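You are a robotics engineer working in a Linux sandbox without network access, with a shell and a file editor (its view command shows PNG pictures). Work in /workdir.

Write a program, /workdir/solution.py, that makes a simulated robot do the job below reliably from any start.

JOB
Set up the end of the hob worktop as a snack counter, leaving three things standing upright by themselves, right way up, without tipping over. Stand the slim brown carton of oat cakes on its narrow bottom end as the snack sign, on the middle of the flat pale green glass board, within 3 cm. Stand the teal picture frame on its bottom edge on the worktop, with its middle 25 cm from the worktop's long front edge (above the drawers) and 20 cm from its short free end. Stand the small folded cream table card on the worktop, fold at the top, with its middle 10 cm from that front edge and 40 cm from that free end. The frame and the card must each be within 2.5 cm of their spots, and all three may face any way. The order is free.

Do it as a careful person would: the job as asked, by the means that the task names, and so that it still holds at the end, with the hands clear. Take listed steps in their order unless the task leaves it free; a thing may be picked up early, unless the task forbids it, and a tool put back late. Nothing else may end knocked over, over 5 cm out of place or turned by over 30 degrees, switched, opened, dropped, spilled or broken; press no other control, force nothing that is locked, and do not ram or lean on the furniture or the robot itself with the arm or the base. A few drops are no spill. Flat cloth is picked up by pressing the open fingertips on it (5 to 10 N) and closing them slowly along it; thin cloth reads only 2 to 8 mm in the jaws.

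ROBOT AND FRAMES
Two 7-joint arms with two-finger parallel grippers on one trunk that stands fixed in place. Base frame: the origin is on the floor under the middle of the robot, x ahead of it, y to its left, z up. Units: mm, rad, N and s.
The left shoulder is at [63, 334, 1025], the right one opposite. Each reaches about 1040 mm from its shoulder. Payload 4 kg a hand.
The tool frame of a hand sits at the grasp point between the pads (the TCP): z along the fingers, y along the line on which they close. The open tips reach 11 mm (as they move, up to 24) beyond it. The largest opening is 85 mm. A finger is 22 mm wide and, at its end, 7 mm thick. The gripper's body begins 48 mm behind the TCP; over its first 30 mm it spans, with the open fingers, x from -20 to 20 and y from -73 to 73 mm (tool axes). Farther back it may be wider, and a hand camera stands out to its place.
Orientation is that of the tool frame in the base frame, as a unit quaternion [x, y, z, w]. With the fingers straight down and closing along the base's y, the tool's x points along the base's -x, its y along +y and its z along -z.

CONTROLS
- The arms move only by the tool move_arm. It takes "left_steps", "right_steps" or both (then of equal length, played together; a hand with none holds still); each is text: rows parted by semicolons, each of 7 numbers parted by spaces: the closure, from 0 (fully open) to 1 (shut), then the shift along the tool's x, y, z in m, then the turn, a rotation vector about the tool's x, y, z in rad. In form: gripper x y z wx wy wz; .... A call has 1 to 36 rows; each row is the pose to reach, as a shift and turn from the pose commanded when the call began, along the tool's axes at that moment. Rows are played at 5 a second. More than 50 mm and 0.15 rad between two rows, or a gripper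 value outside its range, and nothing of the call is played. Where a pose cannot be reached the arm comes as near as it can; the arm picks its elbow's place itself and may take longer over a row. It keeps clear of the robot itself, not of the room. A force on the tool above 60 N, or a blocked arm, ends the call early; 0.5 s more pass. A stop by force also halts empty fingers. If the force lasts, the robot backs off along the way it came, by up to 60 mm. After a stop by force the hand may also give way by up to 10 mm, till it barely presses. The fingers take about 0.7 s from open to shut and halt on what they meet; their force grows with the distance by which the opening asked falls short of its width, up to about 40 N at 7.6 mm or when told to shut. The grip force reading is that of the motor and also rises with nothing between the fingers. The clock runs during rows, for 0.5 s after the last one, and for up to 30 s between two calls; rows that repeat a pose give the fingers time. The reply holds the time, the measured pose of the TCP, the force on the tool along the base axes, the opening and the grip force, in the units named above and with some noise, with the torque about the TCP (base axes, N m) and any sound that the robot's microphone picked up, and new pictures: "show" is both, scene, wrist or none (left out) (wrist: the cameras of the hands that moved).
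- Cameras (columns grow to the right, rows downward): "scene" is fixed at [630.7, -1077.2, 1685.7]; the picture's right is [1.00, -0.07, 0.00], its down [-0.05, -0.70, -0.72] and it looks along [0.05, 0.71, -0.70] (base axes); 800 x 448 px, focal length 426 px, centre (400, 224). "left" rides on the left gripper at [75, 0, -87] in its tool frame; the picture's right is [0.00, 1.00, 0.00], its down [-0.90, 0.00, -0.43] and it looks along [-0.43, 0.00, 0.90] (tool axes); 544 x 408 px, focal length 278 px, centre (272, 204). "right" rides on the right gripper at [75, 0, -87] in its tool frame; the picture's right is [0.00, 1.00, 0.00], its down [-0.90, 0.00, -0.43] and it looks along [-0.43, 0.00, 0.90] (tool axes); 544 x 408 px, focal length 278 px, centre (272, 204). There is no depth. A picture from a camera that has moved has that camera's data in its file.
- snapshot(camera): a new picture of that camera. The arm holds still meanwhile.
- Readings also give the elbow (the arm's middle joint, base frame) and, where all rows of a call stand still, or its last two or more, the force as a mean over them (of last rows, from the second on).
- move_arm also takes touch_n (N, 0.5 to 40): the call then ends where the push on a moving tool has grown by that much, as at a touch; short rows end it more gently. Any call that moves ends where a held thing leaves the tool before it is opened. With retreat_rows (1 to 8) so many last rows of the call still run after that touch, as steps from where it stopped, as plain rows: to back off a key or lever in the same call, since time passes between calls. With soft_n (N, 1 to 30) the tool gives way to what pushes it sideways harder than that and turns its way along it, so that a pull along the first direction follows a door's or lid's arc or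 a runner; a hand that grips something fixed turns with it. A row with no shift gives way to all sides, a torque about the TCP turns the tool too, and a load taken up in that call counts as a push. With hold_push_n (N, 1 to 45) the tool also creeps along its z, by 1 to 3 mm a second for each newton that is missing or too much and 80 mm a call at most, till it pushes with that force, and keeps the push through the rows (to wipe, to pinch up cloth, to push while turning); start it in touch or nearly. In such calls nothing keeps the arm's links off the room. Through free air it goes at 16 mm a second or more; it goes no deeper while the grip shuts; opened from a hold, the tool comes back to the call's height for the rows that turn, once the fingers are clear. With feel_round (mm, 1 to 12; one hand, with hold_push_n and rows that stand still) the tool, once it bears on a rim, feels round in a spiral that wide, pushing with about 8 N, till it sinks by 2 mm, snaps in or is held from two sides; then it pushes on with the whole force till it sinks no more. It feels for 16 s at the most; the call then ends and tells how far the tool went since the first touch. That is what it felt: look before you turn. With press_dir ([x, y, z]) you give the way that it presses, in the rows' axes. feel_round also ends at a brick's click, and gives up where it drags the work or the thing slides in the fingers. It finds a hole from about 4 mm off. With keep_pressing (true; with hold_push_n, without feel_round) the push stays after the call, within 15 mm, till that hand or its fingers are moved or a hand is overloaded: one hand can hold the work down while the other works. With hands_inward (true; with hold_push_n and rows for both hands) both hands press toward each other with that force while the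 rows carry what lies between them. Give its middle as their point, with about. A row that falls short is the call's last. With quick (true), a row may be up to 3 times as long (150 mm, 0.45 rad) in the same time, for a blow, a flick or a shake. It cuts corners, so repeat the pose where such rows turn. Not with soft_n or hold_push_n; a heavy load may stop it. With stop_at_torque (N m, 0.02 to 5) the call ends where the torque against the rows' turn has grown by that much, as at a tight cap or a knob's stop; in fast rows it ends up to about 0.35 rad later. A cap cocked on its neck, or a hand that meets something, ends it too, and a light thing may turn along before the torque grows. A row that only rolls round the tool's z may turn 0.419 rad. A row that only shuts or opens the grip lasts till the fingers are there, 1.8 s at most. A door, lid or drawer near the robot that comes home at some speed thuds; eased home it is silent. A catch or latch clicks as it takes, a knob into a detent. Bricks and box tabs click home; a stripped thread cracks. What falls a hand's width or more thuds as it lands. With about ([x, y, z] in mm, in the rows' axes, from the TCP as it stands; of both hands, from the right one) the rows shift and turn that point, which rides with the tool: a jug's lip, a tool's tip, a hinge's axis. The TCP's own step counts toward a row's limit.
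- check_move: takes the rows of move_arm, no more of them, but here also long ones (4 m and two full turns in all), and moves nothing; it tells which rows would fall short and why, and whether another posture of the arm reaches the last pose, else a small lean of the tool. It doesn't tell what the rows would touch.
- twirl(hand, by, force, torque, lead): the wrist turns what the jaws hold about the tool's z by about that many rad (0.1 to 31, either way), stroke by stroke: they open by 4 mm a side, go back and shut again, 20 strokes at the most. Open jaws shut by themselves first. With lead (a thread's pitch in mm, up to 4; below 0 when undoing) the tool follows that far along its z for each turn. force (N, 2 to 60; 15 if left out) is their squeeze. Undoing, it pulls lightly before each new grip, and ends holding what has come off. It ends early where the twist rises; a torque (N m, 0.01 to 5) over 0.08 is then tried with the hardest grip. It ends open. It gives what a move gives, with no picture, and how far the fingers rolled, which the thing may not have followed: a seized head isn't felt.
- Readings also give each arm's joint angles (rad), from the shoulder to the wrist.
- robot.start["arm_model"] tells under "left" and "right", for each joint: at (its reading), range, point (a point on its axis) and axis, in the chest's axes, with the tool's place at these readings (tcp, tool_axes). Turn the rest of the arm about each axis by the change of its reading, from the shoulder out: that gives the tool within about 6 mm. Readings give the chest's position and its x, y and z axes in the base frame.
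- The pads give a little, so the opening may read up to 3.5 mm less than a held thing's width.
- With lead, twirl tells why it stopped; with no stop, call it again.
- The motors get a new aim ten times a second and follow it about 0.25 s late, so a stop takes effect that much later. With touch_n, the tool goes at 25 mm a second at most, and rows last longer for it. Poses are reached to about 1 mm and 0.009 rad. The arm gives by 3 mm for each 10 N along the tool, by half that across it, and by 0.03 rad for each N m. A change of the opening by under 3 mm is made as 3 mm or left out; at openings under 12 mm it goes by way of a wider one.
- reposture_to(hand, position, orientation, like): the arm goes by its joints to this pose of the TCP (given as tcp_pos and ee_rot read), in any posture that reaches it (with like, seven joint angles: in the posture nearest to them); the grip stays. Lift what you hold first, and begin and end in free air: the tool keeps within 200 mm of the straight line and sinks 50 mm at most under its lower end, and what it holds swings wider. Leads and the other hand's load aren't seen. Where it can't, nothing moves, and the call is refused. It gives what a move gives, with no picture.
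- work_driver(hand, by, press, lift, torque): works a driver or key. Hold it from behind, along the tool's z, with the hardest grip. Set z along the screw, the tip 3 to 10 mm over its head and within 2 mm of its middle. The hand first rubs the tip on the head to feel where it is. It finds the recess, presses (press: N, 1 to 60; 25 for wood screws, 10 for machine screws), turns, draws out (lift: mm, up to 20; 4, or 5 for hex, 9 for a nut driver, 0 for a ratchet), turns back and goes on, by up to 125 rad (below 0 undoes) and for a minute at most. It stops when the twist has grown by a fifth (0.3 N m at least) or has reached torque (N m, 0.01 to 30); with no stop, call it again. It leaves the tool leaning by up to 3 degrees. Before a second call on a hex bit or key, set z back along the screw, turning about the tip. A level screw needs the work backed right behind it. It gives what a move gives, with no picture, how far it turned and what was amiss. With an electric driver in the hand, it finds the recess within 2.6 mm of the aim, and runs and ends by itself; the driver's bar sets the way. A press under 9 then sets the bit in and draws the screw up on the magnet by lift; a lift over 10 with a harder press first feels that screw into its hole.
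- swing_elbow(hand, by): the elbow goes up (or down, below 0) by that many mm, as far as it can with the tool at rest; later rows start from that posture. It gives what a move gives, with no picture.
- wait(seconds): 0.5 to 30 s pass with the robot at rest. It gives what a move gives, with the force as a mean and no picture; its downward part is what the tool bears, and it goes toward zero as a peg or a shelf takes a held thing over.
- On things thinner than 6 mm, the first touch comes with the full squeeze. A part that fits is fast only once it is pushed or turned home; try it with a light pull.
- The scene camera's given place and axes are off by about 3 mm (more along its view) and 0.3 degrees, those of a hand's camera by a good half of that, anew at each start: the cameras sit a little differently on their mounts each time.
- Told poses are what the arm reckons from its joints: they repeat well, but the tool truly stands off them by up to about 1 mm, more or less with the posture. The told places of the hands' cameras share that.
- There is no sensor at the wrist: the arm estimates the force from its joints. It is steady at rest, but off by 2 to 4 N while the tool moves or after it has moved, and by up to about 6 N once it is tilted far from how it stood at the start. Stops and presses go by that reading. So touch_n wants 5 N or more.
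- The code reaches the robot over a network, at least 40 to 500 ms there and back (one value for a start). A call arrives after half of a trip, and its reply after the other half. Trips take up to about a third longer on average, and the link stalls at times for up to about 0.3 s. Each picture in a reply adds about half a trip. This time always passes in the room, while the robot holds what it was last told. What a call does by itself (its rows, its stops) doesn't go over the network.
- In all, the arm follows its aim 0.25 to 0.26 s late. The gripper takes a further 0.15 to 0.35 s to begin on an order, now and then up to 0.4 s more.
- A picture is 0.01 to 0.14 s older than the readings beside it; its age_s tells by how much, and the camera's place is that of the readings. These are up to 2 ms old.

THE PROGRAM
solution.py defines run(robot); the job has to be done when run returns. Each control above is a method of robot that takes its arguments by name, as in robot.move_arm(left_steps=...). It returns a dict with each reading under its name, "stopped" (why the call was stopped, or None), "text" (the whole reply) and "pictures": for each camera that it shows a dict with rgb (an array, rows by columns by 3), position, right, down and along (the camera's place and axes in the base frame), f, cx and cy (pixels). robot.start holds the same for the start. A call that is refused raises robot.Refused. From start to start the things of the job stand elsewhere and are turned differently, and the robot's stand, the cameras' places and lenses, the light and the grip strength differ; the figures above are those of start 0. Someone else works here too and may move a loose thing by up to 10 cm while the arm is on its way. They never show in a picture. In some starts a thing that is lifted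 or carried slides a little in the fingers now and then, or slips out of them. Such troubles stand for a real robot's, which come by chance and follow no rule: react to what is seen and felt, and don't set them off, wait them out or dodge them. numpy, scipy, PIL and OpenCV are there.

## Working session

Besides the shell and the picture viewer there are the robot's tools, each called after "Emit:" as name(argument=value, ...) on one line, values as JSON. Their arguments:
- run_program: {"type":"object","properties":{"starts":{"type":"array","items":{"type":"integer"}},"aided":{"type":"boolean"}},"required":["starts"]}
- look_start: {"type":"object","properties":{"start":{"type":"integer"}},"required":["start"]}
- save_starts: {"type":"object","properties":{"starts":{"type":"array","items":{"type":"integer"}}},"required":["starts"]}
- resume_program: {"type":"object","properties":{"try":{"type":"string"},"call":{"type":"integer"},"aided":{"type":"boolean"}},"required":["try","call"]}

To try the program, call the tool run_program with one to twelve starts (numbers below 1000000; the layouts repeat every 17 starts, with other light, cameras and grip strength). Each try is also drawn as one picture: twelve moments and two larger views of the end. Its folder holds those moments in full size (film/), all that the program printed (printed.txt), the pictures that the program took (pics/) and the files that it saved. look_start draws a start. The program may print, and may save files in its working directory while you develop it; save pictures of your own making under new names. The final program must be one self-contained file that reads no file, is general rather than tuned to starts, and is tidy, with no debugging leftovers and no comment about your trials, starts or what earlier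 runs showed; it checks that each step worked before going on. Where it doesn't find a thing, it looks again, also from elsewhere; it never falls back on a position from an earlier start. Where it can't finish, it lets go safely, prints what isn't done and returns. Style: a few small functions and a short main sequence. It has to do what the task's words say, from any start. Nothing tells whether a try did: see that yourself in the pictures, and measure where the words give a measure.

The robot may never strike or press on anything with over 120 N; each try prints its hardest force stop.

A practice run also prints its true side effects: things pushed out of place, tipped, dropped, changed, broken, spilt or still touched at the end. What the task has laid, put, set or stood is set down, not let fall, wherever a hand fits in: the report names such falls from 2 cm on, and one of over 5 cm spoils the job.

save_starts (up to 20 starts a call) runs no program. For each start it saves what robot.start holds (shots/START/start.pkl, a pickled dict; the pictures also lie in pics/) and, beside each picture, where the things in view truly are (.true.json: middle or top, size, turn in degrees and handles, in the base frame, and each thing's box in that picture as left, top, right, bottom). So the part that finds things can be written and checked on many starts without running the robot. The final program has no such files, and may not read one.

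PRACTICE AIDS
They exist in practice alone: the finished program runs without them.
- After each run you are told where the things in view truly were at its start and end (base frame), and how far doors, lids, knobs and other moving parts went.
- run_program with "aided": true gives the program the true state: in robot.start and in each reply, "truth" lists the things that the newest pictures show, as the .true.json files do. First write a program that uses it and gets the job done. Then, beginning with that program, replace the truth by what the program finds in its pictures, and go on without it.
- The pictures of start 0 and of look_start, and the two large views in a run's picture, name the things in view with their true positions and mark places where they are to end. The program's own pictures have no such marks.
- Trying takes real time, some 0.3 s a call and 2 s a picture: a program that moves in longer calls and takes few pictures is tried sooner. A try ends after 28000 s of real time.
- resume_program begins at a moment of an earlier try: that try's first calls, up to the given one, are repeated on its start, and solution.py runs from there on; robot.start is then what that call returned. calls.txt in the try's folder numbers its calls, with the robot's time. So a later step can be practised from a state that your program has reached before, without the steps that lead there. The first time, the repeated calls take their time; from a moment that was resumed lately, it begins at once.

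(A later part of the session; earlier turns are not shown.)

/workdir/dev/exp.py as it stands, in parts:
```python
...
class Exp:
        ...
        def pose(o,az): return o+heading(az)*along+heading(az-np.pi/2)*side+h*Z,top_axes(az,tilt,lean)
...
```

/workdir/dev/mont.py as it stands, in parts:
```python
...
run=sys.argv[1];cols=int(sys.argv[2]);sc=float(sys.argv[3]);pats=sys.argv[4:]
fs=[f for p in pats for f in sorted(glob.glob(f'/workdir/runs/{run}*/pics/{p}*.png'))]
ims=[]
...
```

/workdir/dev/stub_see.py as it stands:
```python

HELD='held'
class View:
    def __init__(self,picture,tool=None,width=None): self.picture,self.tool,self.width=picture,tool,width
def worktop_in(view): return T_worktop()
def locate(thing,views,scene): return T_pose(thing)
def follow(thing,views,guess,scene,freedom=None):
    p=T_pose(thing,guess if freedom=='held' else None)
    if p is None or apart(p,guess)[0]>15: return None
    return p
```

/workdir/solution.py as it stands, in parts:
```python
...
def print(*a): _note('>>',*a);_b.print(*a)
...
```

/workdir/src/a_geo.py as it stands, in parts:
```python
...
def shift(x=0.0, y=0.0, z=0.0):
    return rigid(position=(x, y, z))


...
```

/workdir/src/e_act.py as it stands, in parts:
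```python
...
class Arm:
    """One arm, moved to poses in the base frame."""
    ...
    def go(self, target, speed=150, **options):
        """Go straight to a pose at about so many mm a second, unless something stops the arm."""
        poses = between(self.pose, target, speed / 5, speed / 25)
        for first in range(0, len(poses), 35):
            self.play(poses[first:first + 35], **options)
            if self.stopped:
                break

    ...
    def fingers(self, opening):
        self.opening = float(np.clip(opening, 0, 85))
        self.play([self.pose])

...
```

Emit:
run_program(starts=[17,18], aided=true)

```text
start 17: the program ran to its end; ended at 167 s after 170 calls; force stops 0; side effects: none; picture: runs/009_start17/film.png
truly, at the start (base frame, mm): oat cakes box middle [724.0, -158.0, 995.0], turned -135.0 degrees; glass worktop saver middle [909.0, -504.0, 912.0], turned 56.0 degrees; photo frame middle [542.0, -132.0, 1000.0], turned -135.0 degrees; hob worktop end top [601.0, 14.0, 910.0], turned -45.0 degrees; table card middle [482.0, 137.0, 933.0], turned -135.0 degrees; cocoa jug middle [657.0, 304.0, 945.0], turned -135.0 degrees
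truly, at the end (base frame, mm): oat cakes box middle [910.0, -505.0, 1000.0], turned -155.0 degrees; glass worktop saver middle [909.0, -504.0, 912.0], turned 56.0 degrees; photo frame middle [538.0, 42.0, 1000.0], turned -135.0 degrees; hob worktop end top [601.0, 14.0, 910.0], turned -45.0 degrees; table card middle [573.0, -206.0, 933.0], turned -135.0 degrees
truly, parts that move: kettle switch turns from 0 (shut) to 14 (open) degrees: 0 at the start, 0 to 0 on the way, 0 at the end; milk frother start button slides from 0 (shut) to 4 (open) mm: -0 at the start, -0 to -0 on the way, -0 at the end; end unit top drawer slides from 0 (shut) to 492 (open) mm: 0 at the start, 0 to 0 on the way, 0 at the end
not done: []

start 18: the program ran to its end; ended at 212 s after 144 calls; force stops 0; side effects: none; picture: runs/009_start18/film.png
truly, at the start (base frame, mm): oat cakes box middle [740.0, -172.0, 995.0], turned -135.0 degrees; glass worktop saver middle [861.0, -399.0, 912.0], turned 39.0 degrees; photo frame middle [641.0, -136.0, 1000.0], turned -135.0 degrees; hob worktop end top [636.0, 49.0, 910.0], turned -45.0 degrees; table card middle [565.0, -90.0, 933.0], turned -135.0 degrees
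truly, at the end (base frame, mm): oat cakes box middle [862.0, -400.0, 1000.0], turned -135.0 degrees; glass worktop saver middle [861.0, -399.0, 912.0], turned 39.0 degrees; photo frame middle [573.0, 77.0, 1000.0], turned -135.0 degrees; hob worktop end top [636.0, 49.0, 910.0], turned -45.0 degrees; table card middle [609.0, -170.0, 933.0], turned -135.0 degrees
truly, parts that move: kettle switch turns from 0 (shut) to 14 (open) degrees: 0 at the start, 0 to 0 on the way, 0 at the end; milk frother start button slides from 0 (shut) to 4 (open) mm: -0 at the start, -0 to -0 on the way, -0 at the end; end unit top drawer slides from 0 (shut) to 492 (open) mm: 0 at the start, 0 to 0 on the way, 0 at the end
not done: []
```

```bash
cd /workdir && cat runs/009_start17/log.txt runs/009_start18/log.txt; ls runs/009_start17; ls runs/009_start17/pics | wc -l; du -sh runs/009_start17; df -h . | tail -1
```

```text
3 t=2 find_worktop  [219.2   6.9 910. ] -45.0
9 t=21 survey  arton [ 724. -158.] e=0.0 frame [ 542. -132.] e=0.0  card [482. 137.] e=0.0 board [ 909. -504.] e=0.0
23 t=34 approach oat cakes box ('right', 0, -20) room 15 legs 1 e 0.0
24 t=35 grip oat cakes box 46.0 48.5 9.5
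57 t=58 carry oat cakes box True [0.4 0.2] 9.1 (0, 23.0)
58 t=60 set_down oat cakes box -1.0 (0, 5.0)
66 t=69 survey  arton [ 910. -505.] e=0.0 frame [ 542. -132.] e=0.0  card [482. 137.] e=0.0 board [ 909. -504.] e=0.0
80 t=83 approach photo frame ('right', 0, 0) room 15 legs 1 e 0.0
81 t=85 grip photo frame 7.0 13.7 24.7
98 t=96 carry photo frame True [0.4 0.3] 25.4 (1, 18.0)
99 t=98 set_down photo frame 0.0 (1, 0.0)
107 t=109 survey  arton [ 910. -505.] e=0.0 frame [538.  42.] e=0.0  card [482. 137.] e=0.0 board [ 909. -504.] e=0.0
121 t=126 approach table card ('right', 2, 0) room 14 legs 2 e 0.0
122 t=129 grip table card 14.0 15.6 4.5
161 t=155 carry table card True [0.8 0.6] 4.1 (0, 17.0)
162 t=156 set_down table card 0.7 (0, 0.0)
170 t=166 survey  arton [ 910. -505.] e=0.0 frame [538.  42.] e=0.0  card [ 573. -206.] e=0.0 board [ 909. -504.] e=0.0
>> not done: []
2 t=1 find_worktop  [254.2  41.9 910. ] -45.0
7 t=20 survey  arton [ 740. -172.] e=0.0 frame [ 641. -136.] e=0.0  card [565. -90.] e=0.0 board [ 861. -399.] e=0.0
21 t=39 approach oat cakes box ('right', 0, 0) room 13 legs 1 e 0.0
24 t=46 grip oat cakes box 45.2 48.4 11.1
47 t=71 carry oat cakes box True [0.9 0.4] 10.5 (1, 21.0)
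48 t=74 set_down oat cakes box 0.5 (0, 5.0)
56 t=85 survey  arton [ 862. -400.] e=0.0 frame [ 641. -136.] e=0.0  card [565. -90.] e=0.0 board [ 861. -399.] e=0.0
70 t=106 approach photo frame ('right', 0, 0) room 15 legs 2 e 0.0
71 t=109 grip photo frame 7.0 13.7 21.9
100 t=140 carry photo frame True [0.6 0.3] 21.3 (1, 17.0)
101 t=144 set_down photo frame -0.1 (1, 0.0)
109 t=157 survey  arton [ 862. -400.] e=0.0 frame [573.  77.] e=0.0  card [565. -90.] e=0.0 board [ 861. -399.] e=0.0
123 t=180 approach table card ('right', 0, 0) room 15 legs 1 e 0.0
124 t=183 grip table card 14.0 15.7 5.1
135 t=194 carry table card True [0.1 0.3] 3.0 (0, 19.0)
136 t=196 set_down table card -0.2 (0, 0.0)
144 t=210 survey  arton [ 862. -400.] e=0.0 frame [573.  77.] e=0.0  card [ 609. -170.] e=0.0 board [ 861. -399.] e=0.0
>> not done: []
calls.txt
film
film.png
log.txt
pics
printed.txt
solution.py
views.pkl
160
60M	runs/009_start17
/dev/vda        252G  1.9G   80G   3% /
```

View /workdir/runs/009_start17/film.png

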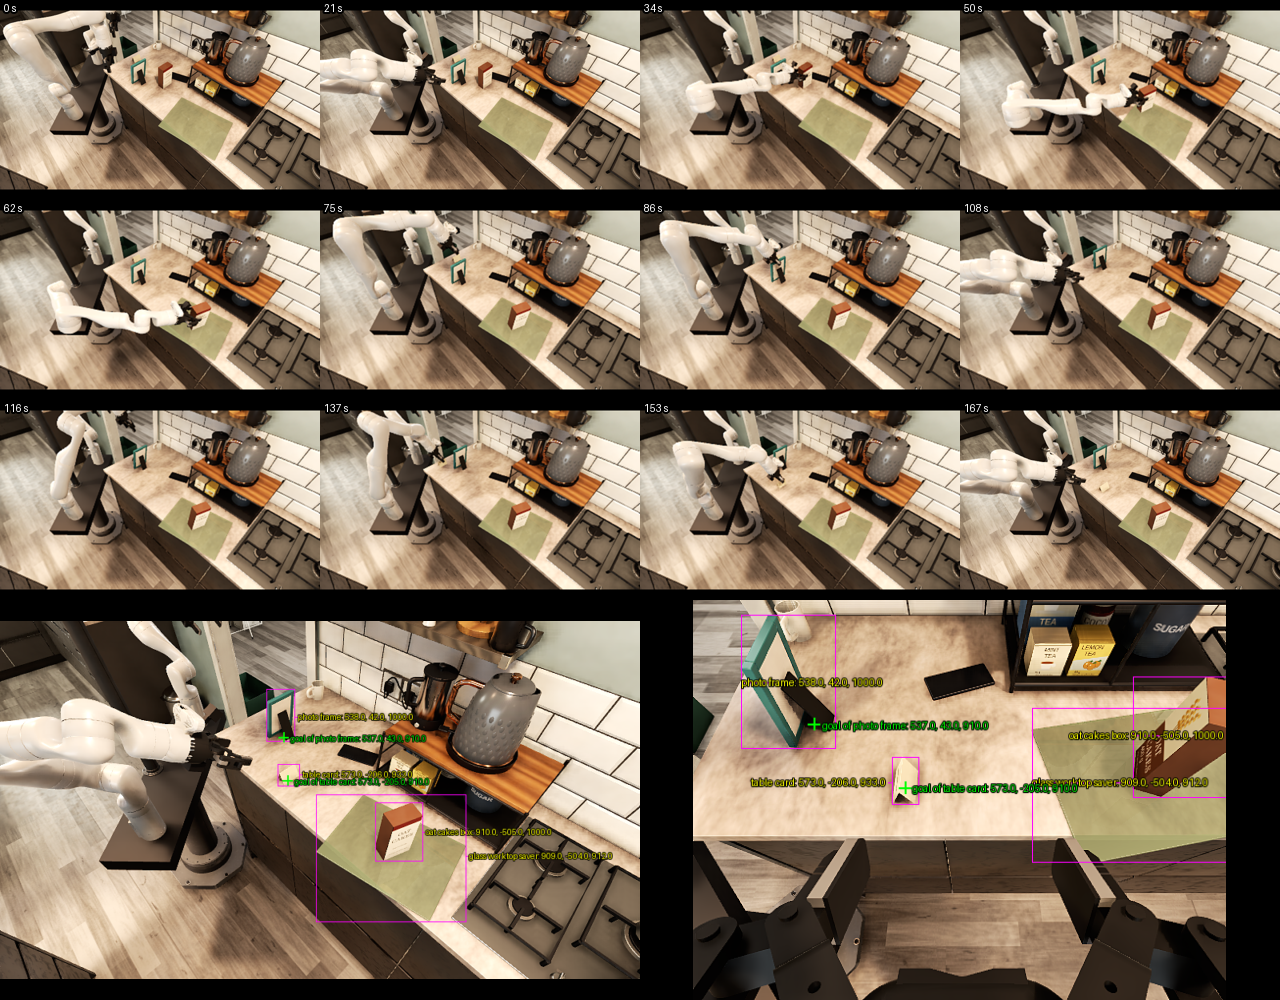

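Emit:
run_program(starts=[20,21,22,23,24,25,26,27], aided=true)

```text
start 20: the program ran to its end; ended at 202 s after 152 calls; force stops 0; side effects: none; picture: runs/010_start20/film.png
truly, at the start (base frame, mm): oat cakes box middle [600.0, -236.0, 995.0], turned -135.0 degrees; glass worktop saver middle [904.0, -398.0, 912.0], turned 51.0 degrees; photo frame middle [667.0, -131.0, 1000.0], turned -135.0 degrees; hob worktop end top [601.0, 85.0, 910.0], turned -45.0 degrees; table card middle [426.0, -52.0, 933.0], turned -135.0 degrees; cocoa jug middle [657.0, 374.0, 945.0], turned -135.0 degrees; mobile phone middle [834.0, -14.0, 914.0], turned -115.0 degrees
truly, at the end (base frame, mm): oat cakes box middle [905.0, -399.0, 1000.0], turned -155.0 degrees; glass worktop saver middle [904.0, -398.0, 912.0], turned 51.0 degrees; photo frame middle [537.0, 114.0, 1000.0], turned -135.0 degrees; hob worktop end top [601.0, 85.0, 910.0], turned -45.0 degrees; table card middle [572.0, -135.0, 933.0], turned -135.0 degrees
truly, parts that move: kettle switch turns from 0 (shut) to 14 (open) degrees: 0 at the start, 0 to 0 on the way, 0 at the end
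not done: []

start 21: the program ran to its end; ended at 151 s after 135 calls; force stops 0; side effects: none; picture: runs/010_start21/film.png
truly, at the start (base frame, mm): oat cakes box middle [718.0, -201.0, 995.0], turned -135.0 degrees; glass worktop saver middle [941.0, -448.0, 912.0], turned 58.0 degrees; photo frame middle [539.0, -41.0, 1000.0], turned -135.0 degrees; hob worktop end top [601.0, 85.0, 910.0], turned -45.0 degrees; table card middle [643.0, -60.0, 933.0], turned -135.0 degrees
truly, at the end (base frame, mm): oat cakes box middle [941.0, -447.0, 1000.0], turned -155.0 degrees; glass worktop saver middle [941.0, -448.0, 912.0], turned 58.0 degrees; photo frame middle [538.0, 114.0, 1000.0], turned -135.0 degrees; hob worktop end top [601.0, 85.0, 910.0], turned -45.0 degrees; table card middle [573.0, -134.0, 933.0], turned -135.0 degrees
truly, parts that move: milk frother start button slides from 0 (shut) to 4 (open) mm: -0 at the start, -0 to -0 on the way, -0 at the end; kettle switch turns from 0 (shut) to 14 (open) degrees: 0 at the start, 0 to 0 on the way, 0 at the end; end unit top drawer slides from 0 (shut) to 492 (open) mm: 0 at the start, 0 to 0 on the way, 0 at the end
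not done: []

start 22: the program ran to its end; ended at 221 s after 164 calls; force stops 0; side effects: none; picture: runs/010_start22/film.png
truly, at the start (base frame, mm): oat cakes box middle [829.0, -175.0, 995.0], turned -135.0 degrees; glass worktop saver middle [961.0, -443.0, 912.0], turned 42.0 degrees; photo frame middle [666.0, -168.0, 1000.0], turned -135.0 degrees; hob worktop end top [601.0, 85.0, 910.0], turned -45.0 degrees; table card middle [390.0, 124.0, 933.0], turned -135.0 degrees; cocoa jug middle [657.0, 374.0, 945.0], turned -135.0 degrees
truly, at the end (base frame, mm): oat cakes box middle [961.0, -444.0, 1000.0], turned -155.0 degrees; glass worktop saver middle [961.0, -443.0, 912.0], turned 42.0 degrees; photo frame middle [537.0, 113.0, 1000.0], turned -135.0 degrees; hob worktop end top [601.0, 85.0, 910.0], turned -45.0 degrees; table card middle [573.0, -132.0, 933.0], turned -135.0 degrees
truly, parts that move: kettle switch turns from 0 (shut) to 14 (open) degrees: 0 at the start, 0 to 0 on the way, 0 at the end; milk frother start button slides from 0 (shut) to 4 (open) mm: -0 at the start, -0 to -0 on the way, -0 at the end; end unit top drawer slides from 0 (shut) to 492 (open) mm: 0 at the start, 0 to 0 on the way, 0 at the end
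not done: []

start 23: the program ran to its end; ended at 305 s after 263 calls; force stops 0; side effects: none; picture: runs/010_start23/film.png
truly, at the start (base frame, mm): oat cakes box middle [693.0, -208.0, 995.0], turned -135.0 degrees; glass worktop saver middle [937.0, -392.0, 912.0], turned -135.0 degrees; photo frame middle [623.0, -71.0, 1000.0], turned -135.0 degrees; hob worktop end top [601.0, 85.0, 910.0], turned -45.0 degrees; table card middle [361.0, 153.0, 933.0], turned -135.0 degrees; cocoa jug middle [657.0, 374.0, 945.0], turned -135.0 degrees
truly, at the end (base frame, mm): oat cakes box middle [937.0, -392.0, 1000.0], turned -156.0 degrees; glass worktop saver middle [937.0, -392.0, 912.0], turned -135.0 degrees; photo frame middle [537.0, 113.0, 1000.0], turned -135.0 degrees; hob worktop end top [601.0, 85.0, 910.0], turned -45.0 degrees; table card middle [572.0, -132.0, 933.0], turned -140.0 degrees
truly, parts that move: milk frother start button slides from 0 (shut) to 4 (open) mm: -0 at the start, -0 to -0 on the way, -0 at the end; kettle switch turns from 0 (shut) to 14 (open) degrees: 0 at the start, 0 to 0 on the way, 0 at the end; end unit top drawer slides from 0 (shut) to 492 (open) mm: 0 at the start, 0 to 0 on the way, 0 at the end
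the table card slid in the fingers
the table card slid in the fingers
the table card slid in the fingers
the table card slid in the fingers
not done: []

start 24: the program ran to its end; ended at 153 s after 142 calls; force stops 0; side effects: none; picture: runs/010_start24/film.png
truly, at the start (base frame, mm): oat cakes box middle [788.0, -264.0, 995.0], turned -135.0 degrees; glass worktop saver middle [941.0, -490.0, 912.0], turned 40.0 degrees; photo frame middle [653.0, -226.0, 1000.0], turned -135.0 degrees; hob worktop end top [601.0, 14.0, 910.0], turned -45.0 degrees; table card middle [480.0, -131.0, 933.0], turned -135.0 degrees; cocoa jug middle [657.0, 304.0, 945.0], turned -135.0 degrees
truly, at the end (base frame, mm): oat cakes box middle [942.0, -492.0, 1000.0], turned -155.0 degrees; glass worktop saver middle [941.0, -490.0, 912.0], turned 40.0 degrees; photo frame middle [538.0, 42.0, 1000.0], turned -135.0 degrees; hob worktop end top [601.0, 14.0, 910.0], turned -45.0 degrees; table card middle [573.0, -206.0, 933.0], turned -135.0 degrees
truly, parts that move: kettle switch turns from 0 (shut) to 14 (open) degrees: 0 at the start, 0 to 0 on the way, 0 at the end; milk frother start button slides from 0 (shut) to 4 (open) mm: -0 at the start, -0 to -0 on the way, -0 at the end; end unit top drawer slides from 0 (shut) to 492 (open) mm: 0 at the start, 0 to 0 on the way, 0 at the end
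not done: []

start 25: the program ran to its end; ended at 165 s after 147 calls; force stops 0; side effects: none; picture: runs/010_start25/film.png
truly, at the start (base frame, mm): oat cakes box middle [626.0, -268.0, 995.0], turned -135.0 degrees; glass worktop saver middle [937.0, -392.0, 912.0], turned -135.0 degrees; photo frame middle [581.0, -113.0, 1000.0], turned -135.0 degrees; hob worktop end top [601.0, 85.0, 910.0], turned -45.0 degrees; table card middle [392.0, -25.0, 933.0], turned -135.0 degrees
truly, at the end (base frame, mm): oat cakes box middle [937.0, -393.0, 1000.0], turned -155.0 degrees; glass worktop saver middle [937.0, -392.0, 912.0], turned -135.0 degrees; photo frame middle [537.0, 113.0, 1000.0], turned -135.0 degrees; hob worktop end top [601.0, 85.0, 910.0], turned -45.0 degrees; table card middle [573.0, -134.0, 933.0], turned -135.0 degrees
truly, parts that move: kettle switch turns from 0 (shut) to 14 (open) degrees: 0 at the start, 0 to 0 on the way, 0 at the end; end unit top drawer slides from 0 (shut) to 492 (open) mm: 0 at the start, 0 to 0 on the way, 0 at the end
not done: []

start 26: the program ran to its end; ended at 203 s after 179 calls; force stops 0; side effects: tent card broken; picture: runs/010_start26/film.png
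truly, at the start (base frame, mm): oat cakes box middle [760.0, -293.0, 995.0], turned -135.0 degrees; glass worktop saver middle [955.0, -506.0, 912.0], turned -132.0 degrees; photo frame middle [635.0, -215.0, 1000.0], turned -135.0 degrees; hob worktop end top [601.0, 14.0, 910.0], turned -45.0 degrees; table card middle [361.0, -17.0, 933.0], turned -135.0 degrees; cocoa jug middle [657.0, 304.0, 945.0], turned -135.0 degrees
truly, at the end (base frame, mm): oat cakes box middle [955.0, -507.0, 1000.0], turned -170.0 degrees; glass worktop saver middle [955.0, -506.0, 912.0], turned -132.0 degrees; photo frame middle [538.0, 42.0, 1000.0], turned -135.0 degrees; hob worktop end top [601.0, 14.0, 910.0], turned -45.0 degrees; table card middle [573.0, -204.0, 933.0], turned -134.0 degrees
truly, parts that move: kettle switch turns from 0 (shut) to 14 (open) degrees: 0 at the start, 0 to 0 on the way, 0 at the end; milk frother start button slides from 0 (shut) to 4 (open) mm: -0 at the start, -0 to -0 on the way, -0 at the end; end unit top drawer slides from 0 (shut) to 492 (open) mm: 0 at the start, 0 to 0 on the way, 0 at the end
the table card slid in the fingers
not done: []

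start 27: the program ran to its end; ended at 186 s after 138 calls; force stops 0; side effects: none; picture: runs/010_start27/film.png
truly, at the start (base frame, mm): oat cakes box middle [782.0, -167.0, 995.0], turned -135.0 degrees; glass worktop saver middle [937.0, -392.0, 912.0], turned -135.0 degrees; photo frame middle [629.0, -79.0, 1000.0], turned -135.0 degrees; hob worktop end top [601.0, 85.0, 910.0], turned -45.0 degrees; table card middle [500.0, -57.0, 933.0], turned -135.0 degrees
truly, at the end (base frame, mm): oat cakes box middle [936.0, -394.0, 1000.0], turned -154.0 degrees; glass worktop saver middle [937.0, -392.0, 912.0], turned -135.0 degrees; photo frame middle [538.0, 113.0, 1000.0], turned -135.0 degrees; hob worktop end top [601.0, 85.0, 910.0], turned -45.0 degrees; table card middle [572.0, -135.0, 933.0], turned -134.0 degrees
truly, parts that move: kettle switch turns from 0 (shut) to 14 (open) degrees: 0 at the start, 0 to 0 on the way, 0 at the end; milk frother start button slides from 0 (shut) to 4 (open) mm: -0 at the start, -0 to -0 on the way, -0 at the end; end unit top drawer slides from 0 (shut) to 492 (open) mm: 0 at the start, 0 to 0 on the way, 0 at the end
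not done: []
```

```bash
cd /workdir && cat runs/010_start23/log.txt | tail -42; echo; cat runs/010_start26/log.txt | tail -22; grep -h "CHANGED\|STOP\|CHECK\|SOUND" runs/010_start2[0124567]/log.txt; grep -h " grip " runs/010*/log.txt | awk '{print $4,$5,$6,$7,$8,$9}' | sort
```

```text
9 t=15 survey  arton [ 693. -208.] e=0.0 frame [623. -71.] e=0.0  card [361. 153.] e=0.0 board [ 937. -392.] e=0.0
23 t=27 approach oat cakes box ('right', 0, -20) room 15 legs 1 e 0.0
24 t=29 grip oat cakes box 46.0 48.3 10.6
49 t=46 carry oat cakes box True [0.7 0.3] 10.6 (0, 22.0)
50 t=49 set_down oat cakes box 0.0 (0, 5.0)
58 t=58 survey  arton [ 937. -392.] e=0.0 frame [623. -71.] e=0.0  card [361. 153.] e=0.0 board [ 937. -392.] e=0.0
72 t=73 approach photo frame ('right', 0, 0) room 15 legs 1 e 0.0
73 t=75 grip photo frame 7.0 13.5 16.8
92 t=87 carry photo frame True [0.5 0.3] 17.0 (1, 17.0)
93 t=89 set_down photo frame -0.3 (1, 0.0)
101 t=101 survey  arton [ 937. -392.] e=0.0 frame [537. 113.] e=0.0  card [361. 153.] e=0.0 board [ 937. -392.] e=0.0
115 t=119 approach table card ('right', 0, 0) room 13 legs 2 e 0.0
  STOP 116 ['grip', 'table card'] stopped in row 1 (right hand): the held thing left the tool; the commanded pose is now the measured one
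116 t=122 grip table card 14.0 18.4 6.7
118 t=124 carry table card False [1.  0.3] 0.0 (0, 0.0)
>> the table card slid in the fingers
126 t=137 survey  arton [ 937. -392.] e=0.0 frame [537. 113.] e=0.0  card [359. 153.] e=0.0 board [ 937. -392.] e=0.0
140 t=155 approach table card ('right', 0, 0) room 14 legs 2 e 0.0
141 t=157 grip table card 14.0 14.9 3.4
  STOP 143 ['carry', 'table card'] stopped in row 2 (right hand): the held thing left the tool; the commanded pose is now the measured one
143 t=158 carry table card False [0.5 0.4] 1.5 (0, 0.0)
144 t=160 set_down table card 4.5 (0, 1.0)
>> the table card slid in the fingers
152 t=173 survey  arton [ 937. -392.] e=0.0 frame [537. 113.] e=0.0  card [358. 153.] e=0.0 board [ 937. -392.] e=0.0
166 t=192 approach table card ('right', 0, 0) room 13 legs 2 e 0.0
171 t=199 grip table card 14.2 15.7 6.8
  STOP 173 ['carry', 'table card'] stopped in row 2 (right hand): the held thing left the tool; the commanded pose is now the measured one
173 t=200 carry table card False [0.5 0.5] 0.3 (0, 0.0)
>> the table card slid in the fingers
181 t=214 survey  arton [ 937. -392.] e=0.0 frame [537. 113.] e=0.0  card [357. 154.] e=0.0 board [ 937. -392.] e=0.0
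195 t=232 approach table card ('right', 0, 0) room 13 legs 2 e 0.0
196 t=234 grip table card 14.0 14.0 6.8
  STOP 198 ['carry', 'table card'] stopped in row 2 (right hand): the held thing left the tool; the commanded pose is now the measured one
198 t=235 carry table card False [0.1 0.5] 0.0 (0, 0.0)
>> the table card slid in the fingers
206 t=248 survey  arton [ 937. -392.] e=0.0 frame [537. 113.] e=0.0  card [356. 154.] e=0.0 board [ 937. -392.] e=0.0
220 t=266 approach table card ('right', 0, 0) room 13 legs 2 e 0.0
223 t=271 grip table card 12.9 14.3 4.2
254 t=291 carry table card True [1.  0.3] 4.3 (0, 18.0)
255 t=293 set_down table card 0.1 (1, 1.0)
263 t=305 survey  arton [ 937. -392.] e=0.0 frame [537. 113.] e=0.0  card [ 572. -132.] e=0.0 board [ 937. -392.] e=0.0
>> not done: []

23 t=34 approach oat cakes box ('right', 0, -35) room 15 legs 1 e 0.0
24 t=36 grip oat cakes box 46.0 48.3 13.6
49 t=54 carry oat cakes box True [1.1 0.3] 13.3 (0, 22.0)
50 t=57 set_down oat cakes box -0.2 (0, 5.0)
58 t=66 survey  arton [ 955. -507.] e=0.0 frame [ 635. -215.] e=0.0  card [361. -17.] e=0.0 board [ 955. -506.] e=0.0
72 t=81 approach photo frame ('right', 0, 0) room 15 legs 1 e 0.0
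73 t=83 grip photo frame 7.0 13.6 25.3
96 t=100 carry photo frame True [0.6 0.4] 25.5 (1, 17.0)
97 t=103 set_down photo frame 0.3 (1, 0.0)
105 t=114 survey  arton [ 955. -507.] e=0.0 frame [538.  42.] e=0.0  card [361. -17.] e=0.0 board [ 955. -506.] e=0.0
119 t=133 approach table card ('right', 0, 0) room 15 legs 2 e 0.0
120 t=135 grip table card 14.0 14.7 10.2
  STOP 122 ['carry', 'table card'] stopped in row 2 (right hand): the held thing left the tool; the commanded pose is now the measured one
122 t=136 carry table card False [0.9 0.2] 0.1 (0, 0.0)
>> the table card slid in the fingers
130 t=149 survey  arton [ 955. -507.] e=0.0 frame [538.  42.] e=0.0  card [361. -18.] e=0.0 board [ 955. -506.] e=0.0
144 t=168 approach table card ('right', 0, 0) room 15 legs 2 e 0.0
145 t=170 grip table card 14.0 14.7 4.1
170 t=188 carry table card True [0.4 0.3] 4.0 (0, 18.0)
171 t=190 set_down table card 0.4 (1, 1.0)
179 t=202 survey  arton [ 955. -507.] e=0.0 frame [538.  42.] e=0.0  card [ 573. -204.] e=0.0 board [ 955. -506.] e=0.0
>> not done: []
  STOP 122 ['carry', 'table card'] stopped in row 2 (right hand): the held thing left the tool; the commanded pose is now the measured one
oat cakes box 44.7 48.6 9.0
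oat cakes box 45.0 48.5 10.8
oat cakes box 45.2 48.3 11.0
oat cakes box 46.0 48.3 10.6
oat cakes box 46.0 48.3 10.9
oat cakes box 46.0 48.3 12.5
oat cakes box 46.0 48.3 13.6
oat cakes box 46.0 48.8 9.0
photo frame 7.0 13.2 20.2 
photo frame 7.0 13.4 19.5 
photo frame 7.0 13.5 16.8 
photo frame 7.0 13.5 24.1 
photo frame 7.0 13.5 28.1 
photo frame 7.0 13.5 37.8 
photo frame 7.0 13.6 25.3 
photo frame 7.0 13.7 16.4 
table card 12.9 14.3 4.2 
table card 14.0 14.0 6.8 
table card 14.0 14.0 7.5 
table card 14.0 14.7 10.2 
table card 14.0 14.7 4.1 
table card 14.0 14.7 5.7 
table card 14.0 14.9 3.4 
table card 14.0 15.5 5.3 
table card 14.0 15.6 5.0 
table card 14.0 15.7 3.9 
table card 14.0 15.7 5.0 
table card 14.0 18.4 6.7 
table card 14.2 15.7 6.8 
```

```bash
cd /workdir && sed -n 117,123p runs/010_start26/calls.txt | cut -c1-400; cat runs/010_start26/printed.txt | tail; ls runs/010_start26/pics | sed -n 100,130p; cat dev/exp.py | head -60
```

```text
117 131.6 s snapshot
118 133.2 s move_arm
119 133.4 s snapshot
120 135.0 s move_arm
121 135.2 s snapshot
122 136.1 s move_arm
123 137.5 s move_arm
the table card slid in the fingers
not done: []
122_scene.png
127_right.json
127_right.png
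129_right.json
129_right.png
131_right.json
131_right.png
134_right.json
134_right.png
136_right.json
136_right.png
138_right.json
138_right.png
140_right.json
140_right.png
149_right.json
149_right.png
150_left.json
150_left.png
151_scene.json
151_scene.png
156_right.json
156_right.png
158_right.json
158_right.png
160_right.json
160_right.png
162_right.json
162_right.png
164_right.json
164_right.png
from mlib import *
import os
rad=np.radians
def counter():
    f='/workdir/dev/cnt';k=0
    while True:
        try: os.mkdir(f+str(k));return k
        except FileExistsError: k+=1
class Exp:
    def __init__(s,robot):
        s.robot=robot;s.log={'last':robot.start};s.L=Arm(robot,'left',s.log);s.R=Arm(robot,'right',s.log)
        T=tdict(robot.start);s.c=np.array(T['hob worktop end']['top'])-265*U-275*V
        s.L.go(s.L.pos*[1,1,0]+Z*1190)
        s.rep(s.L,s.W(-110,200,340),top_axes(rad(-40),rad(55)),[0.69,-0.6,0.5,1.92,-0.04,1.17,0.52]);robot.snapshot(camera='left')
        s.R.go(s.R.pos*[1,1,0]+Z*1190);s.home()
    def W(s,u,v,h): return s.c+u*U+v*V+h*Z
    def rep(s,A,p,Q,like):
        r=s.robot.reposture_to(hand=A.n,position=list(p),orientation=list(Q.as_quat()),like=like);s.log['last']={**s.log['last'],**r}
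    def home(s):
        s.rep(s.R,s.W(500,-120,320),top_axes(rad(45),rad(52)),[-1.4,.6,-1.5,1.6,0,1.1,.6])
        s.T=tdict(s.robot.snapshot(camera='right'))
    def P(s,tag,r,n):
        t=tdict(r).get(n)
        print(f"{tag:8} t={r['time']:.0f} z={r['right_tcp_pos'][2]-910:.1f} Fz={r['right_force'][2]} w={r['right_grip_width']} gf={r['right_gripper_force']}",t and f"d={(np.array(t['centre'])-r['right_tcp_pos']).round().astype(int)} yaw={t['yaw']} tilt={t['tilt']} foot={t['foot_top_z'][0]-910}",(r['stopped'] or '')[:75],[(k,r[k]) for k in r if 'reach' in k or 'sound' in k] or '')
    def move(s,n,goal,tilt,lean,along,side,h,opening,squeeze,az2,extra=0,lift=20):
        R=s.R;P=s.P;t=s.T[n];az=rad(t['yaw']+180);o=np.array([*t['centre'][:2],910.])
        def pose(o,az): return o+heading(az)*along+heading(az-np.pi/2)*side+h*Z,top_axes(az,tilt,lean)
        p,Q=pose(o,az);z=Q.apply(Z)
        for k in range(3):
            s.rep(R,(p-z*70)*[1,1,0]+Z*1190,Q,[-.2,.6,-.8,1.5,.3,.8,0])
            r=R.go(p-z*70,Q,show='wrist',close=0)
            t=tdict(r)[n];o2=np.array([*t['centre'][:2],910.]);az=rad(t['yaw']+180);p,Q=pose(o2,az);z=Q.apply(Z)
            if np.linalg.norm(o2-o)<5: break
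            print('MOVED',n,o,o2,t['yaw'],r['time']);o=o2;R.go(R.pos*[1,1,0]+Z*1190)
        r=R.go(p-z*70,Q,close=1-opening/85)
        r=R.go(p,Q,step=15,show='wrist');P('at',r,n)
        for w in squeeze:
            r=R.grip(1-w/85,1,show='none');P('grip %g'%w,r,n)
        r=R.go(p+Z*lift,Q,step=10,show='wrist');P('lift',r,n)
        p2,Q2=pose(goal,az2)
        if not r['stopped']:
            r=R.go(p2+Z*lift,Q2,step=20,turn=.06,show='wrist');P('carry',r,n)
        if not r['stopped']:
            r=R.go(p2-Z*extra,Q2,step=3,touch_n=5,show='wrist');P('down',r,n)
        r=R.grip(1-opening/85,1,show='wrist');P('open',r,n)
        r=R.go(R.pos-R.rot.apply(Z)*70,step=15,show='wrist');P('back',r,n)
        R.go(R.pos*[1,1,0]+Z*1190)
        s.home()
```

```bash
cd /workdir && cat > dev/vw.py <<'EOF'
import pickle,glob,cv2,numpy as np,sys
def load(run):
    d=glob.glob(f'/workdir/runs/{run}')[0]
    L=pickle.load(open(d+'/views.pkl','rb'))
    for v in L: v['run']=d.split('/')[-1]
    return L
def pic(v): return {**v['picture'],'rgb':cv2.imdecode(v['picture']['rgb'],cv2.IMREAD_UNCHANGED)}
def mont(ims,cols,name='a',sc=1,labels=None):
    ims=[im.copy() for im in ims]
    h,w=ims[0].shape[:2]
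    for k,im in enumerate(ims):
        if im.shape[:2]!=(h,w):
            s=min(h/im.shape[0],w/im.shape[1]);im=cv2.resize(im,None,fx=s,fy=s,interpolation=cv2.INTER_AREA)[:h,:w]
            im=cv2.copyMakeBorder(im,0,h-im.shape[0],0,w-im.shape[1],0)
        if sc!=1: im=cv2.resize(im,None,fx=sc,fy=sc,interpolation=cv2.INTER_AREA if sc<1 else cv2.INTER_CUBIC)
        if labels: cv2.putText(im,str(labels[k]),(4,16),0,.5,(255,255,0),2)
        ims[k]=im
    while len(ims)%cols: ims.append(ims[0]*0)
    cv2.imwrite(f'/workdir/v/{name}.png',np.vstack([np.hstack(ims[i:i+cols]) for i in range(0,len(ims),cols)])[...,::-1])
EOF
cd dev && python3 -c "
from vw import *
L=load('010_start26')
S=[v for v in L if v['call'] in (119,121,144,146,148)]
L=load('010_start23')
S+=[v for v in L if v['call'] in (115,117,142)]
mont([pic(v)['rgb'][150:330,180:364] for v in S],4,sc=1.7,labels=[(v['run'][-2:],v['call'],v['phase'][0]) for v in S])
"
```

```text
(no output)
```

View /workdir/v/a.png

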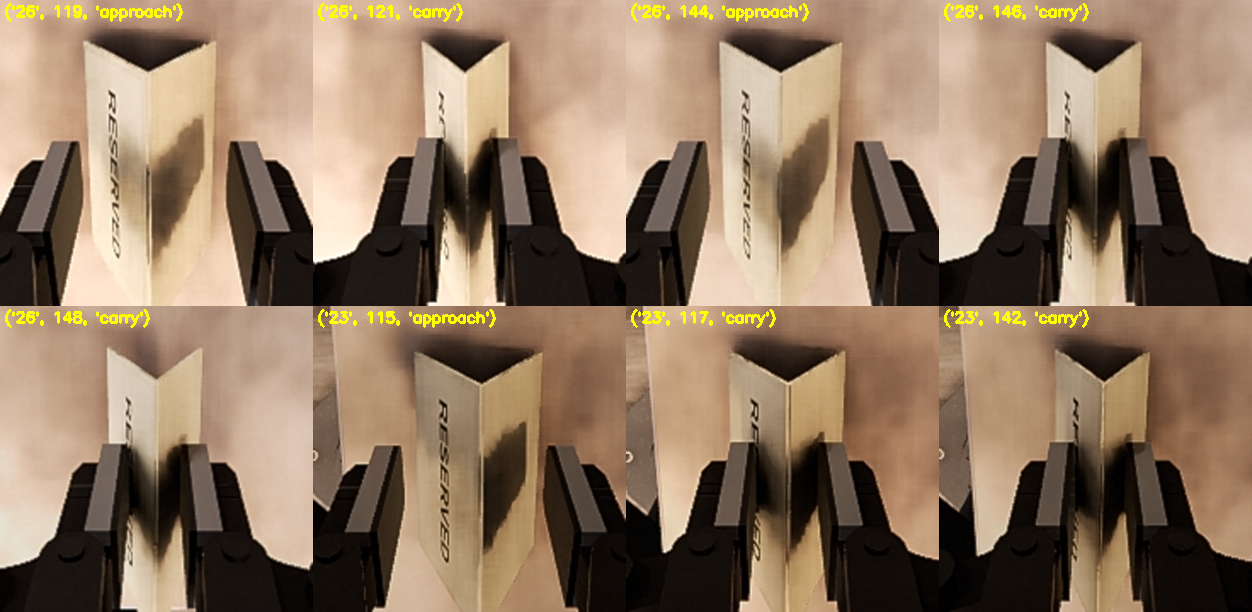

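```bash
cd /workdir && cat > dev/cardexp.py <<'EOF'

def run(robot):
    arm=Arm(robot,'right');arm.opening=40
    import json
    P=json.load(open('/workdir/dev/p.json'))
    def pr(tag):
        r=robot.wait(seconds=0.5);s=robot.snapshot(camera='right');t={t['name']:t for t in s['truth']}['table card']
        print(tag,'z',round(r['right_tcp_pos'][2]-910,1),'w',r['right_grip_width'],'gf',r['right_gripper_force'],'Fz',r['right_force'][2],'size',t['size'],'ft',np.subtract(t['foot_top_z'],910),'tilt',t['tilt'],(arm.stopped or '')[30:60])
    if P['open']!=40: arm.fingers(P['open'])
    arm.go(shift(z=910+P['h']-arm.pose[2,3])@arm.pose,speed=30);pr('at')
    for s in P['seq']:
        if isinstance(s,list): arm.go(shift(*s)@arm.pose,speed=50)
        else: arm.fingers(s)
        pr(s)
EOF
cat > dev/cx.sh <<'EOF'
cd /workdir; echo "$1" > dev/p.json
cat src/a_geo.py src/b_things.py dev/stub_see.py src/d_plan.py src/e_act.py dev/cardexp.py | sed "s|json.load(open('/workdir/dev/p.json'))|$1|" > solution.py
EOF
sh dev/cx.sh '{"open":52,"h":33,"seq":[36,32,28,24,20,16,13,[0,0,15],[0,0,-15],52]}'; sed -n 112,116p runs/010_start23/calls.txt
```

```text
112 117.5 s move_arm
113 117.6 s snapshot
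114 119.1 s move_arm
115 119.2 s snapshot
116 121.8 s move_arm
```

Emit:
resume_program(try="010_start23", call=114, aided=true)

```text
start 23: the program ran to its end; ended at 149 s after 34 calls; force stops 0; side effects: tent card broken; picture: runs/011_start23/film.png
truly, at the start (base frame, mm): oat cakes box middle [693.0, -208.0, 995.0], turned -135.0 degrees; glass worktop saver middle [937.0, -392.0, 912.0], turned -135.0 degrees; photo frame middle [623.0, -71.0, 1000.0], turned -135.0 degrees; hob worktop end top [601.0, 85.0, 910.0], turned -45.0 degrees; table card middle [361.0, 153.0, 933.0], turned -135.0 degrees; cocoa jug middle [657.0, 374.0, 945.0], turned -135.0 degrees
truly, at the end (base frame, mm): oat cakes box middle [937.0, -392.0, 1000.0], turned -156.0 degrees; glass worktop saver middle [937.0, -392.0, 912.0], turned -135.0 degrees; photo frame middle [537.0, 113.0, 1000.0], turned -135.0 degrees; hob worktop end top [601.0, 85.0, 910.0], turned -45.0 degrees; table card middle [361.0, 154.0, 933.0], turned -136.0 degrees; cocoa jug middle [657.0, 374.0, 945.0], turned -135.0 degrees; end unit top drawer middle [563.0, 46.0, 603.0], slid to 0.0 (shut 0.0, open 492.0)
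truly, parts that move: milk frother start button slides from 0 (shut) to 4 (open) mm: -0 at the start, -0 to -0 on the way, -0 at the end; kettle switch turns from 0 (shut) to 14 (open) degrees: 0 at the start, 0 to 0 on the way, 0 at the end; end unit top drawer slides from 0 (shut) to 492 (open) mm: 0 at the start, 0 to 0 on the way, 0 at the end
at z 33.5 w 52.4 gf 0.1 Fz 0.5 size [70.0, 41.0, 45.0] ft [ 0. 45.] tilt 0 
36 z 33.4 w 36.5 gf 0.0 Fz 0.5 size [70.0, 41.0, 45.0] ft [ 0. 45.] tilt 0 
32 z 33.4 w 32.4 gf 0.0 Fz 0.0 size [70.0, 41.0, 45.0] ft [ 0. 45.] tilt 0 
28 z 33.4 w 28.4 gf 1.9 Fz 0.2 size [70.0, 41.0, 45.0] ft [ 0. 46.] tilt 0  the held thing left the tool;
24 z 33.8 w 24.8 gf 4.0 Fz 0.1 size [70.0, 41.0, 45.0] ft [ 1. 46.] tilt 0 
20 z 33.8 w 22.4 gf 5.0 Fz 0.1 size [70.0, 41.0, 45.0] ft [ 0. 46.] tilt 0  the held thing left the tool;
16 z 33.8 w 19.7 gf 12.3 Fz 0.1 size [70.0, 41.0, 45.0] ft [ 1. 46.] tilt 0 
13 z 33.8 w 17.6 gf 12.7 Fz 0.0 size [70.0, 41.0, 45.0] ft [ 1. 46.] tilt 0 
[0, 0, 15] z 48.9 w 17.6 gf 12.7 Fz 0.1 size [70.0, 41.0, 45.0] ft [16. 62.] tilt 0 
[0, 0, -15] z 33.9 w 17.6 gf 12.3 Fz 0.4 size [70.0, 41.0, 45.0] ft [ 1. 47.] tilt 0 
52 z 33.8 w 52.4 gf 0.0 Fz 0.5 size [70.0, 41.0, 45.0] ft [ 0. 45.] tilt 0
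```

```bash
cd /workdir && cat > dev/crop.py <<'EOF'
import sys,glob;from vw import *
fs=sorted(glob.glob(f'/workdir/runs/{sys.argv[1]}*/pics/*right.png'))
mont([cv2.imread(f)[140:320,190:354,::-1] for f in fs[-12:]],6,sc=1.3,labels=[f[-13:-10] for f in fs[-12:]])
EOF
cd dev; python3 crop.py 011
```

```text
(no output)
```

View /workdir/v/a.png

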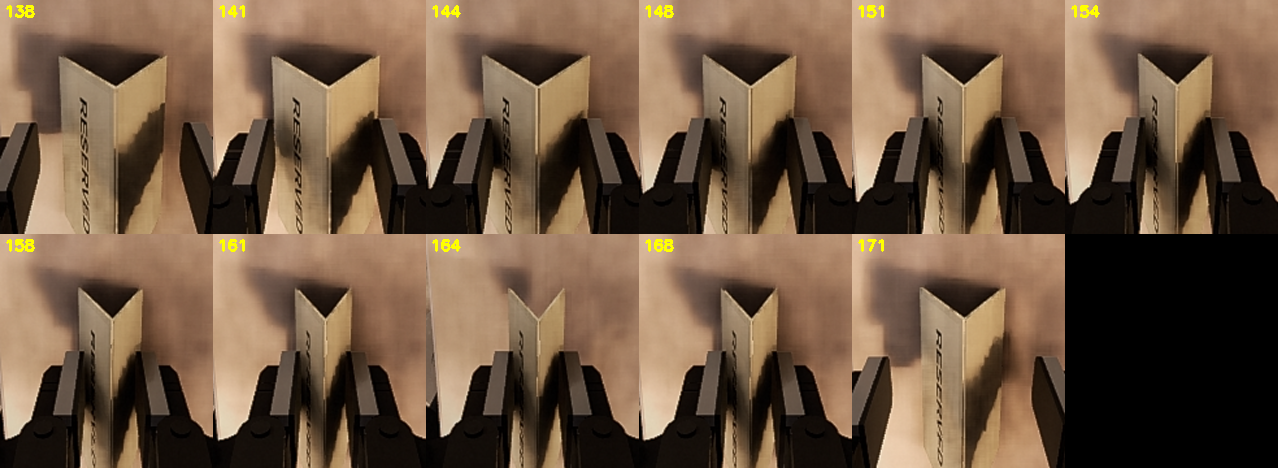

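```bash
cd /workdir && sh dev/cx.sh '{"open":52,"h":33,"seq":[27,[0,0,18],[30,-30,0],[0,0,-18],52,25,[0,0,18],[-30,30,0],[0,0,-18],52]}'
```

```text
(no output)
```

Emit:
resume_program(try="010_start23", call=114, aided=true)

```text
start 23: the program ran to its end; ended at 151 s after 34 calls; force stops 0; side effects: none; picture: runs/012_start23/film.png
truly, at the start (base frame, mm): oat cakes box middle [693.0, -208.0, 995.0], turned -135.0 degrees; glass worktop saver middle [937.0, -392.0, 912.0], turned -135.0 degrees; photo frame middle [623.0, -71.0, 1000.0], turned -135.0 degrees; hob worktop end top [601.0, 85.0, 910.0], turned -45.0 degrees; table card middle [361.0, 153.0, 933.0], turned -135.0 degrees; cocoa jug middle [657.0, 374.0, 945.0], turned -135.0 degrees
truly, at the end (base frame, mm): oat cakes box middle [937.0, -392.0, 1000.0], turned -156.0 degrees; glass worktop saver middle [937.0, -392.0, 912.0], turned -135.0 degrees; photo frame middle [537.0, 113.0, 1000.0], turned -135.0 degrees; hob worktop end top [601.0, 85.0, 910.0], turned -45.0 degrees; table card middle [361.0, 155.0, 933.0], turned -132.0 degrees; cocoa jug middle [657.0, 374.0, 945.0], turned -135.0 degrees; end unit top drawer middle [563.0, 46.0, 603.0], slid to 0.0 (shut 0.0, open 492.0)
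truly, parts that move: end unit top drawer slides from 0 (shut) to 492 (open) mm: 0 at the start, 0 to 0 on the way, 0 at the end
at z 33.0 w 52.4 gf 0.1 Fz 1.1 size [70.0, 41.0, 45.0] ft [ 0. 45.] tilt 0 
27 z 33.0 w 36.7 gf 0.2 Fz 0.7 size [70.0, 41.0, 45.0] ft [ 0. 46.] tilt 0  the held thing left the tool;
[0, 0, 18] z 50.8 w 27.5 gf 0.1 Fz -1.4 size [70.0, 41.0, 45.0] ft [ 0. 45.] tilt 0  the held thing left the tool;
[30, -30, 0] z 50.6 w 27.5 gf 0.0 Fz -0.3 size [70.0, 41.0, 45.0] ft [ 0. 45.] tilt 0 
[0, 0, -18] z 33.2 w 26.7 gf 2.5 Fz 3.6 size [70.0, 41.0, 45.0] ft [ 0. 45.] tilt 0 
52 z 33.1 w 51.6 gf 0.0 Fz 1.8 size [70.0, 41.0, 45.0] ft [ 0. 45.] tilt 0 
25 z 33.1 w 25.9 gf 3.4 Fz 1.7 size [70.0, 41.0, 45.0] ft [ 0. 46.] tilt 0 
[0, 0, 18] z 50.5 w 25.9 gf 3.4 Fz 0.2 size [70.0, 41.0, 45.0] ft [18. 64.] tilt 0 
[-30, 30, 0] z 50.4 w 25.9 gf 3.3 Fz 1.6 size [70.0, 41.0, 45.0] ft [18. 64.] tilt 0 
[0, 0, -18] z 32.6 w 25.9 gf 3.2 Fz -0.1 size [70.0, 41.0, 45.0] ft [ 0. 46.] tilt 0 
52 z 32.6 w 52.4 gf 0.1 Fz -0.5 size [70.0, 41.0, 45.0] ft [ 0. 45.] tilt 0
```

Emit:
resume_program(try="010_start26", call=118, aided=true)

```text
start 26: the program ran to its end; ended at 166 s after 34 calls; force stops 0; side effects: none; picture: runs/013_start26/film.png
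truly, at the start (base frame, mm): oat cakes box middle [760.0, -293.0, 995.0], turned -135.0 degrees; glass worktop saver middle [955.0, -506.0, 912.0], turned -132.0 degrees; photo frame middle [635.0, -215.0, 1000.0], turned -135.0 degrees; hob worktop end top [601.0, 14.0, 910.0], turned -45.0 degrees; table card middle [361.0, -17.0, 933.0], turned -135.0 degrees; cocoa jug middle [657.0, 304.0, 945.0], turned -135.0 degrees
truly, at the end (base frame, mm): oat cakes box middle [955.0, -507.0, 1000.0], turned -170.0 degrees; glass worktop saver middle [955.0, -506.0, 912.0], turned -132.0 degrees; photo frame middle [538.0, 42.0, 1000.0], turned -135.0 degrees; hob worktop end top [601.0, 14.0, 910.0], turned -45.0 degrees; table card middle [361.0, -18.0, 933.0], turned -134.0 degrees; end unit top drawer middle [563.0, -24.0, 603.0], slid to 0.0 (shut 0.0, open 492.0); cocoa jug middle [657.0, 304.0, 945.0], turned -135.0 degrees
truly, parts that move: kettle switch turns from 0 (shut) to 14 (open) degrees: 0 at the start, 0 to 0 on the way, 0 at the end; end unit top drawer slides from 0 (shut) to 492 (open) mm: 0 at the start, 0 to 0 on the way, 0 at the end
at z 33.4 w 52.5 gf 0.0 Fz -0.5 size [70.0, 41.0, 45.0] ft [ 0. 45.] tilt 0 
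27 z 33.4 w 27.6 gf 1.1 Fz -0.5 size [70.0, 41.0, 45.0] ft [ 0. 46.] tilt 0 
[0, 0, 18] z 41.0 w 27.6 gf 2.1 Fz -2.6 size [70.0, 41.0, 45.0] ft [ 7. 53.] tilt 0  the held thing left the tool;
[30, -30, 0] z 41.2 w 27.6 gf 2.0 Fz -0.7 size [70.0, 41.0, 45.0] ft [ 7. 53.] tilt 0 
[0, 0, -18] z 26.7 w 28.3 gf 5.6 Fz 4.4 size [70.0, 41.0, 45.0] ft [ 0. 45.] tilt 0 
52 z 26.3 w 52.1 gf 0.1 Fz -1.1 size [70.0, 41.0, 45.0] ft [ 0. 45.] tilt 0 
25 z 26.2 w 27.3 gf 10.3 Fz -1.2 size [70.0, 41.0, 45.0] ft [ 1. 46.] tilt 0 
[0, 0, 18] z 40.8 w 27.3 gf 9.9 Fz -1.9 size [70.0, 41.0, 45.0] ft [15. 61.] tilt 0 
[-30, 30, 0] z 41.1 w 27.3 gf 10.5 Fz -1.7 size [70.0, 41.0, 45.0] ft [15. 61.] tilt 0 
[0, 0, -18] z 25.3 w 27.3 gf 10.7 Fz 3.9 size [70.0, 41.0, 45.0] ft [ 0. 46.] tilt 0 
52 z 25.3 w 52.5 gf 0.1 Fz -1.8 size [70.0, 41.0, 45.0] ft [ 0. 45.] tilt 0
```

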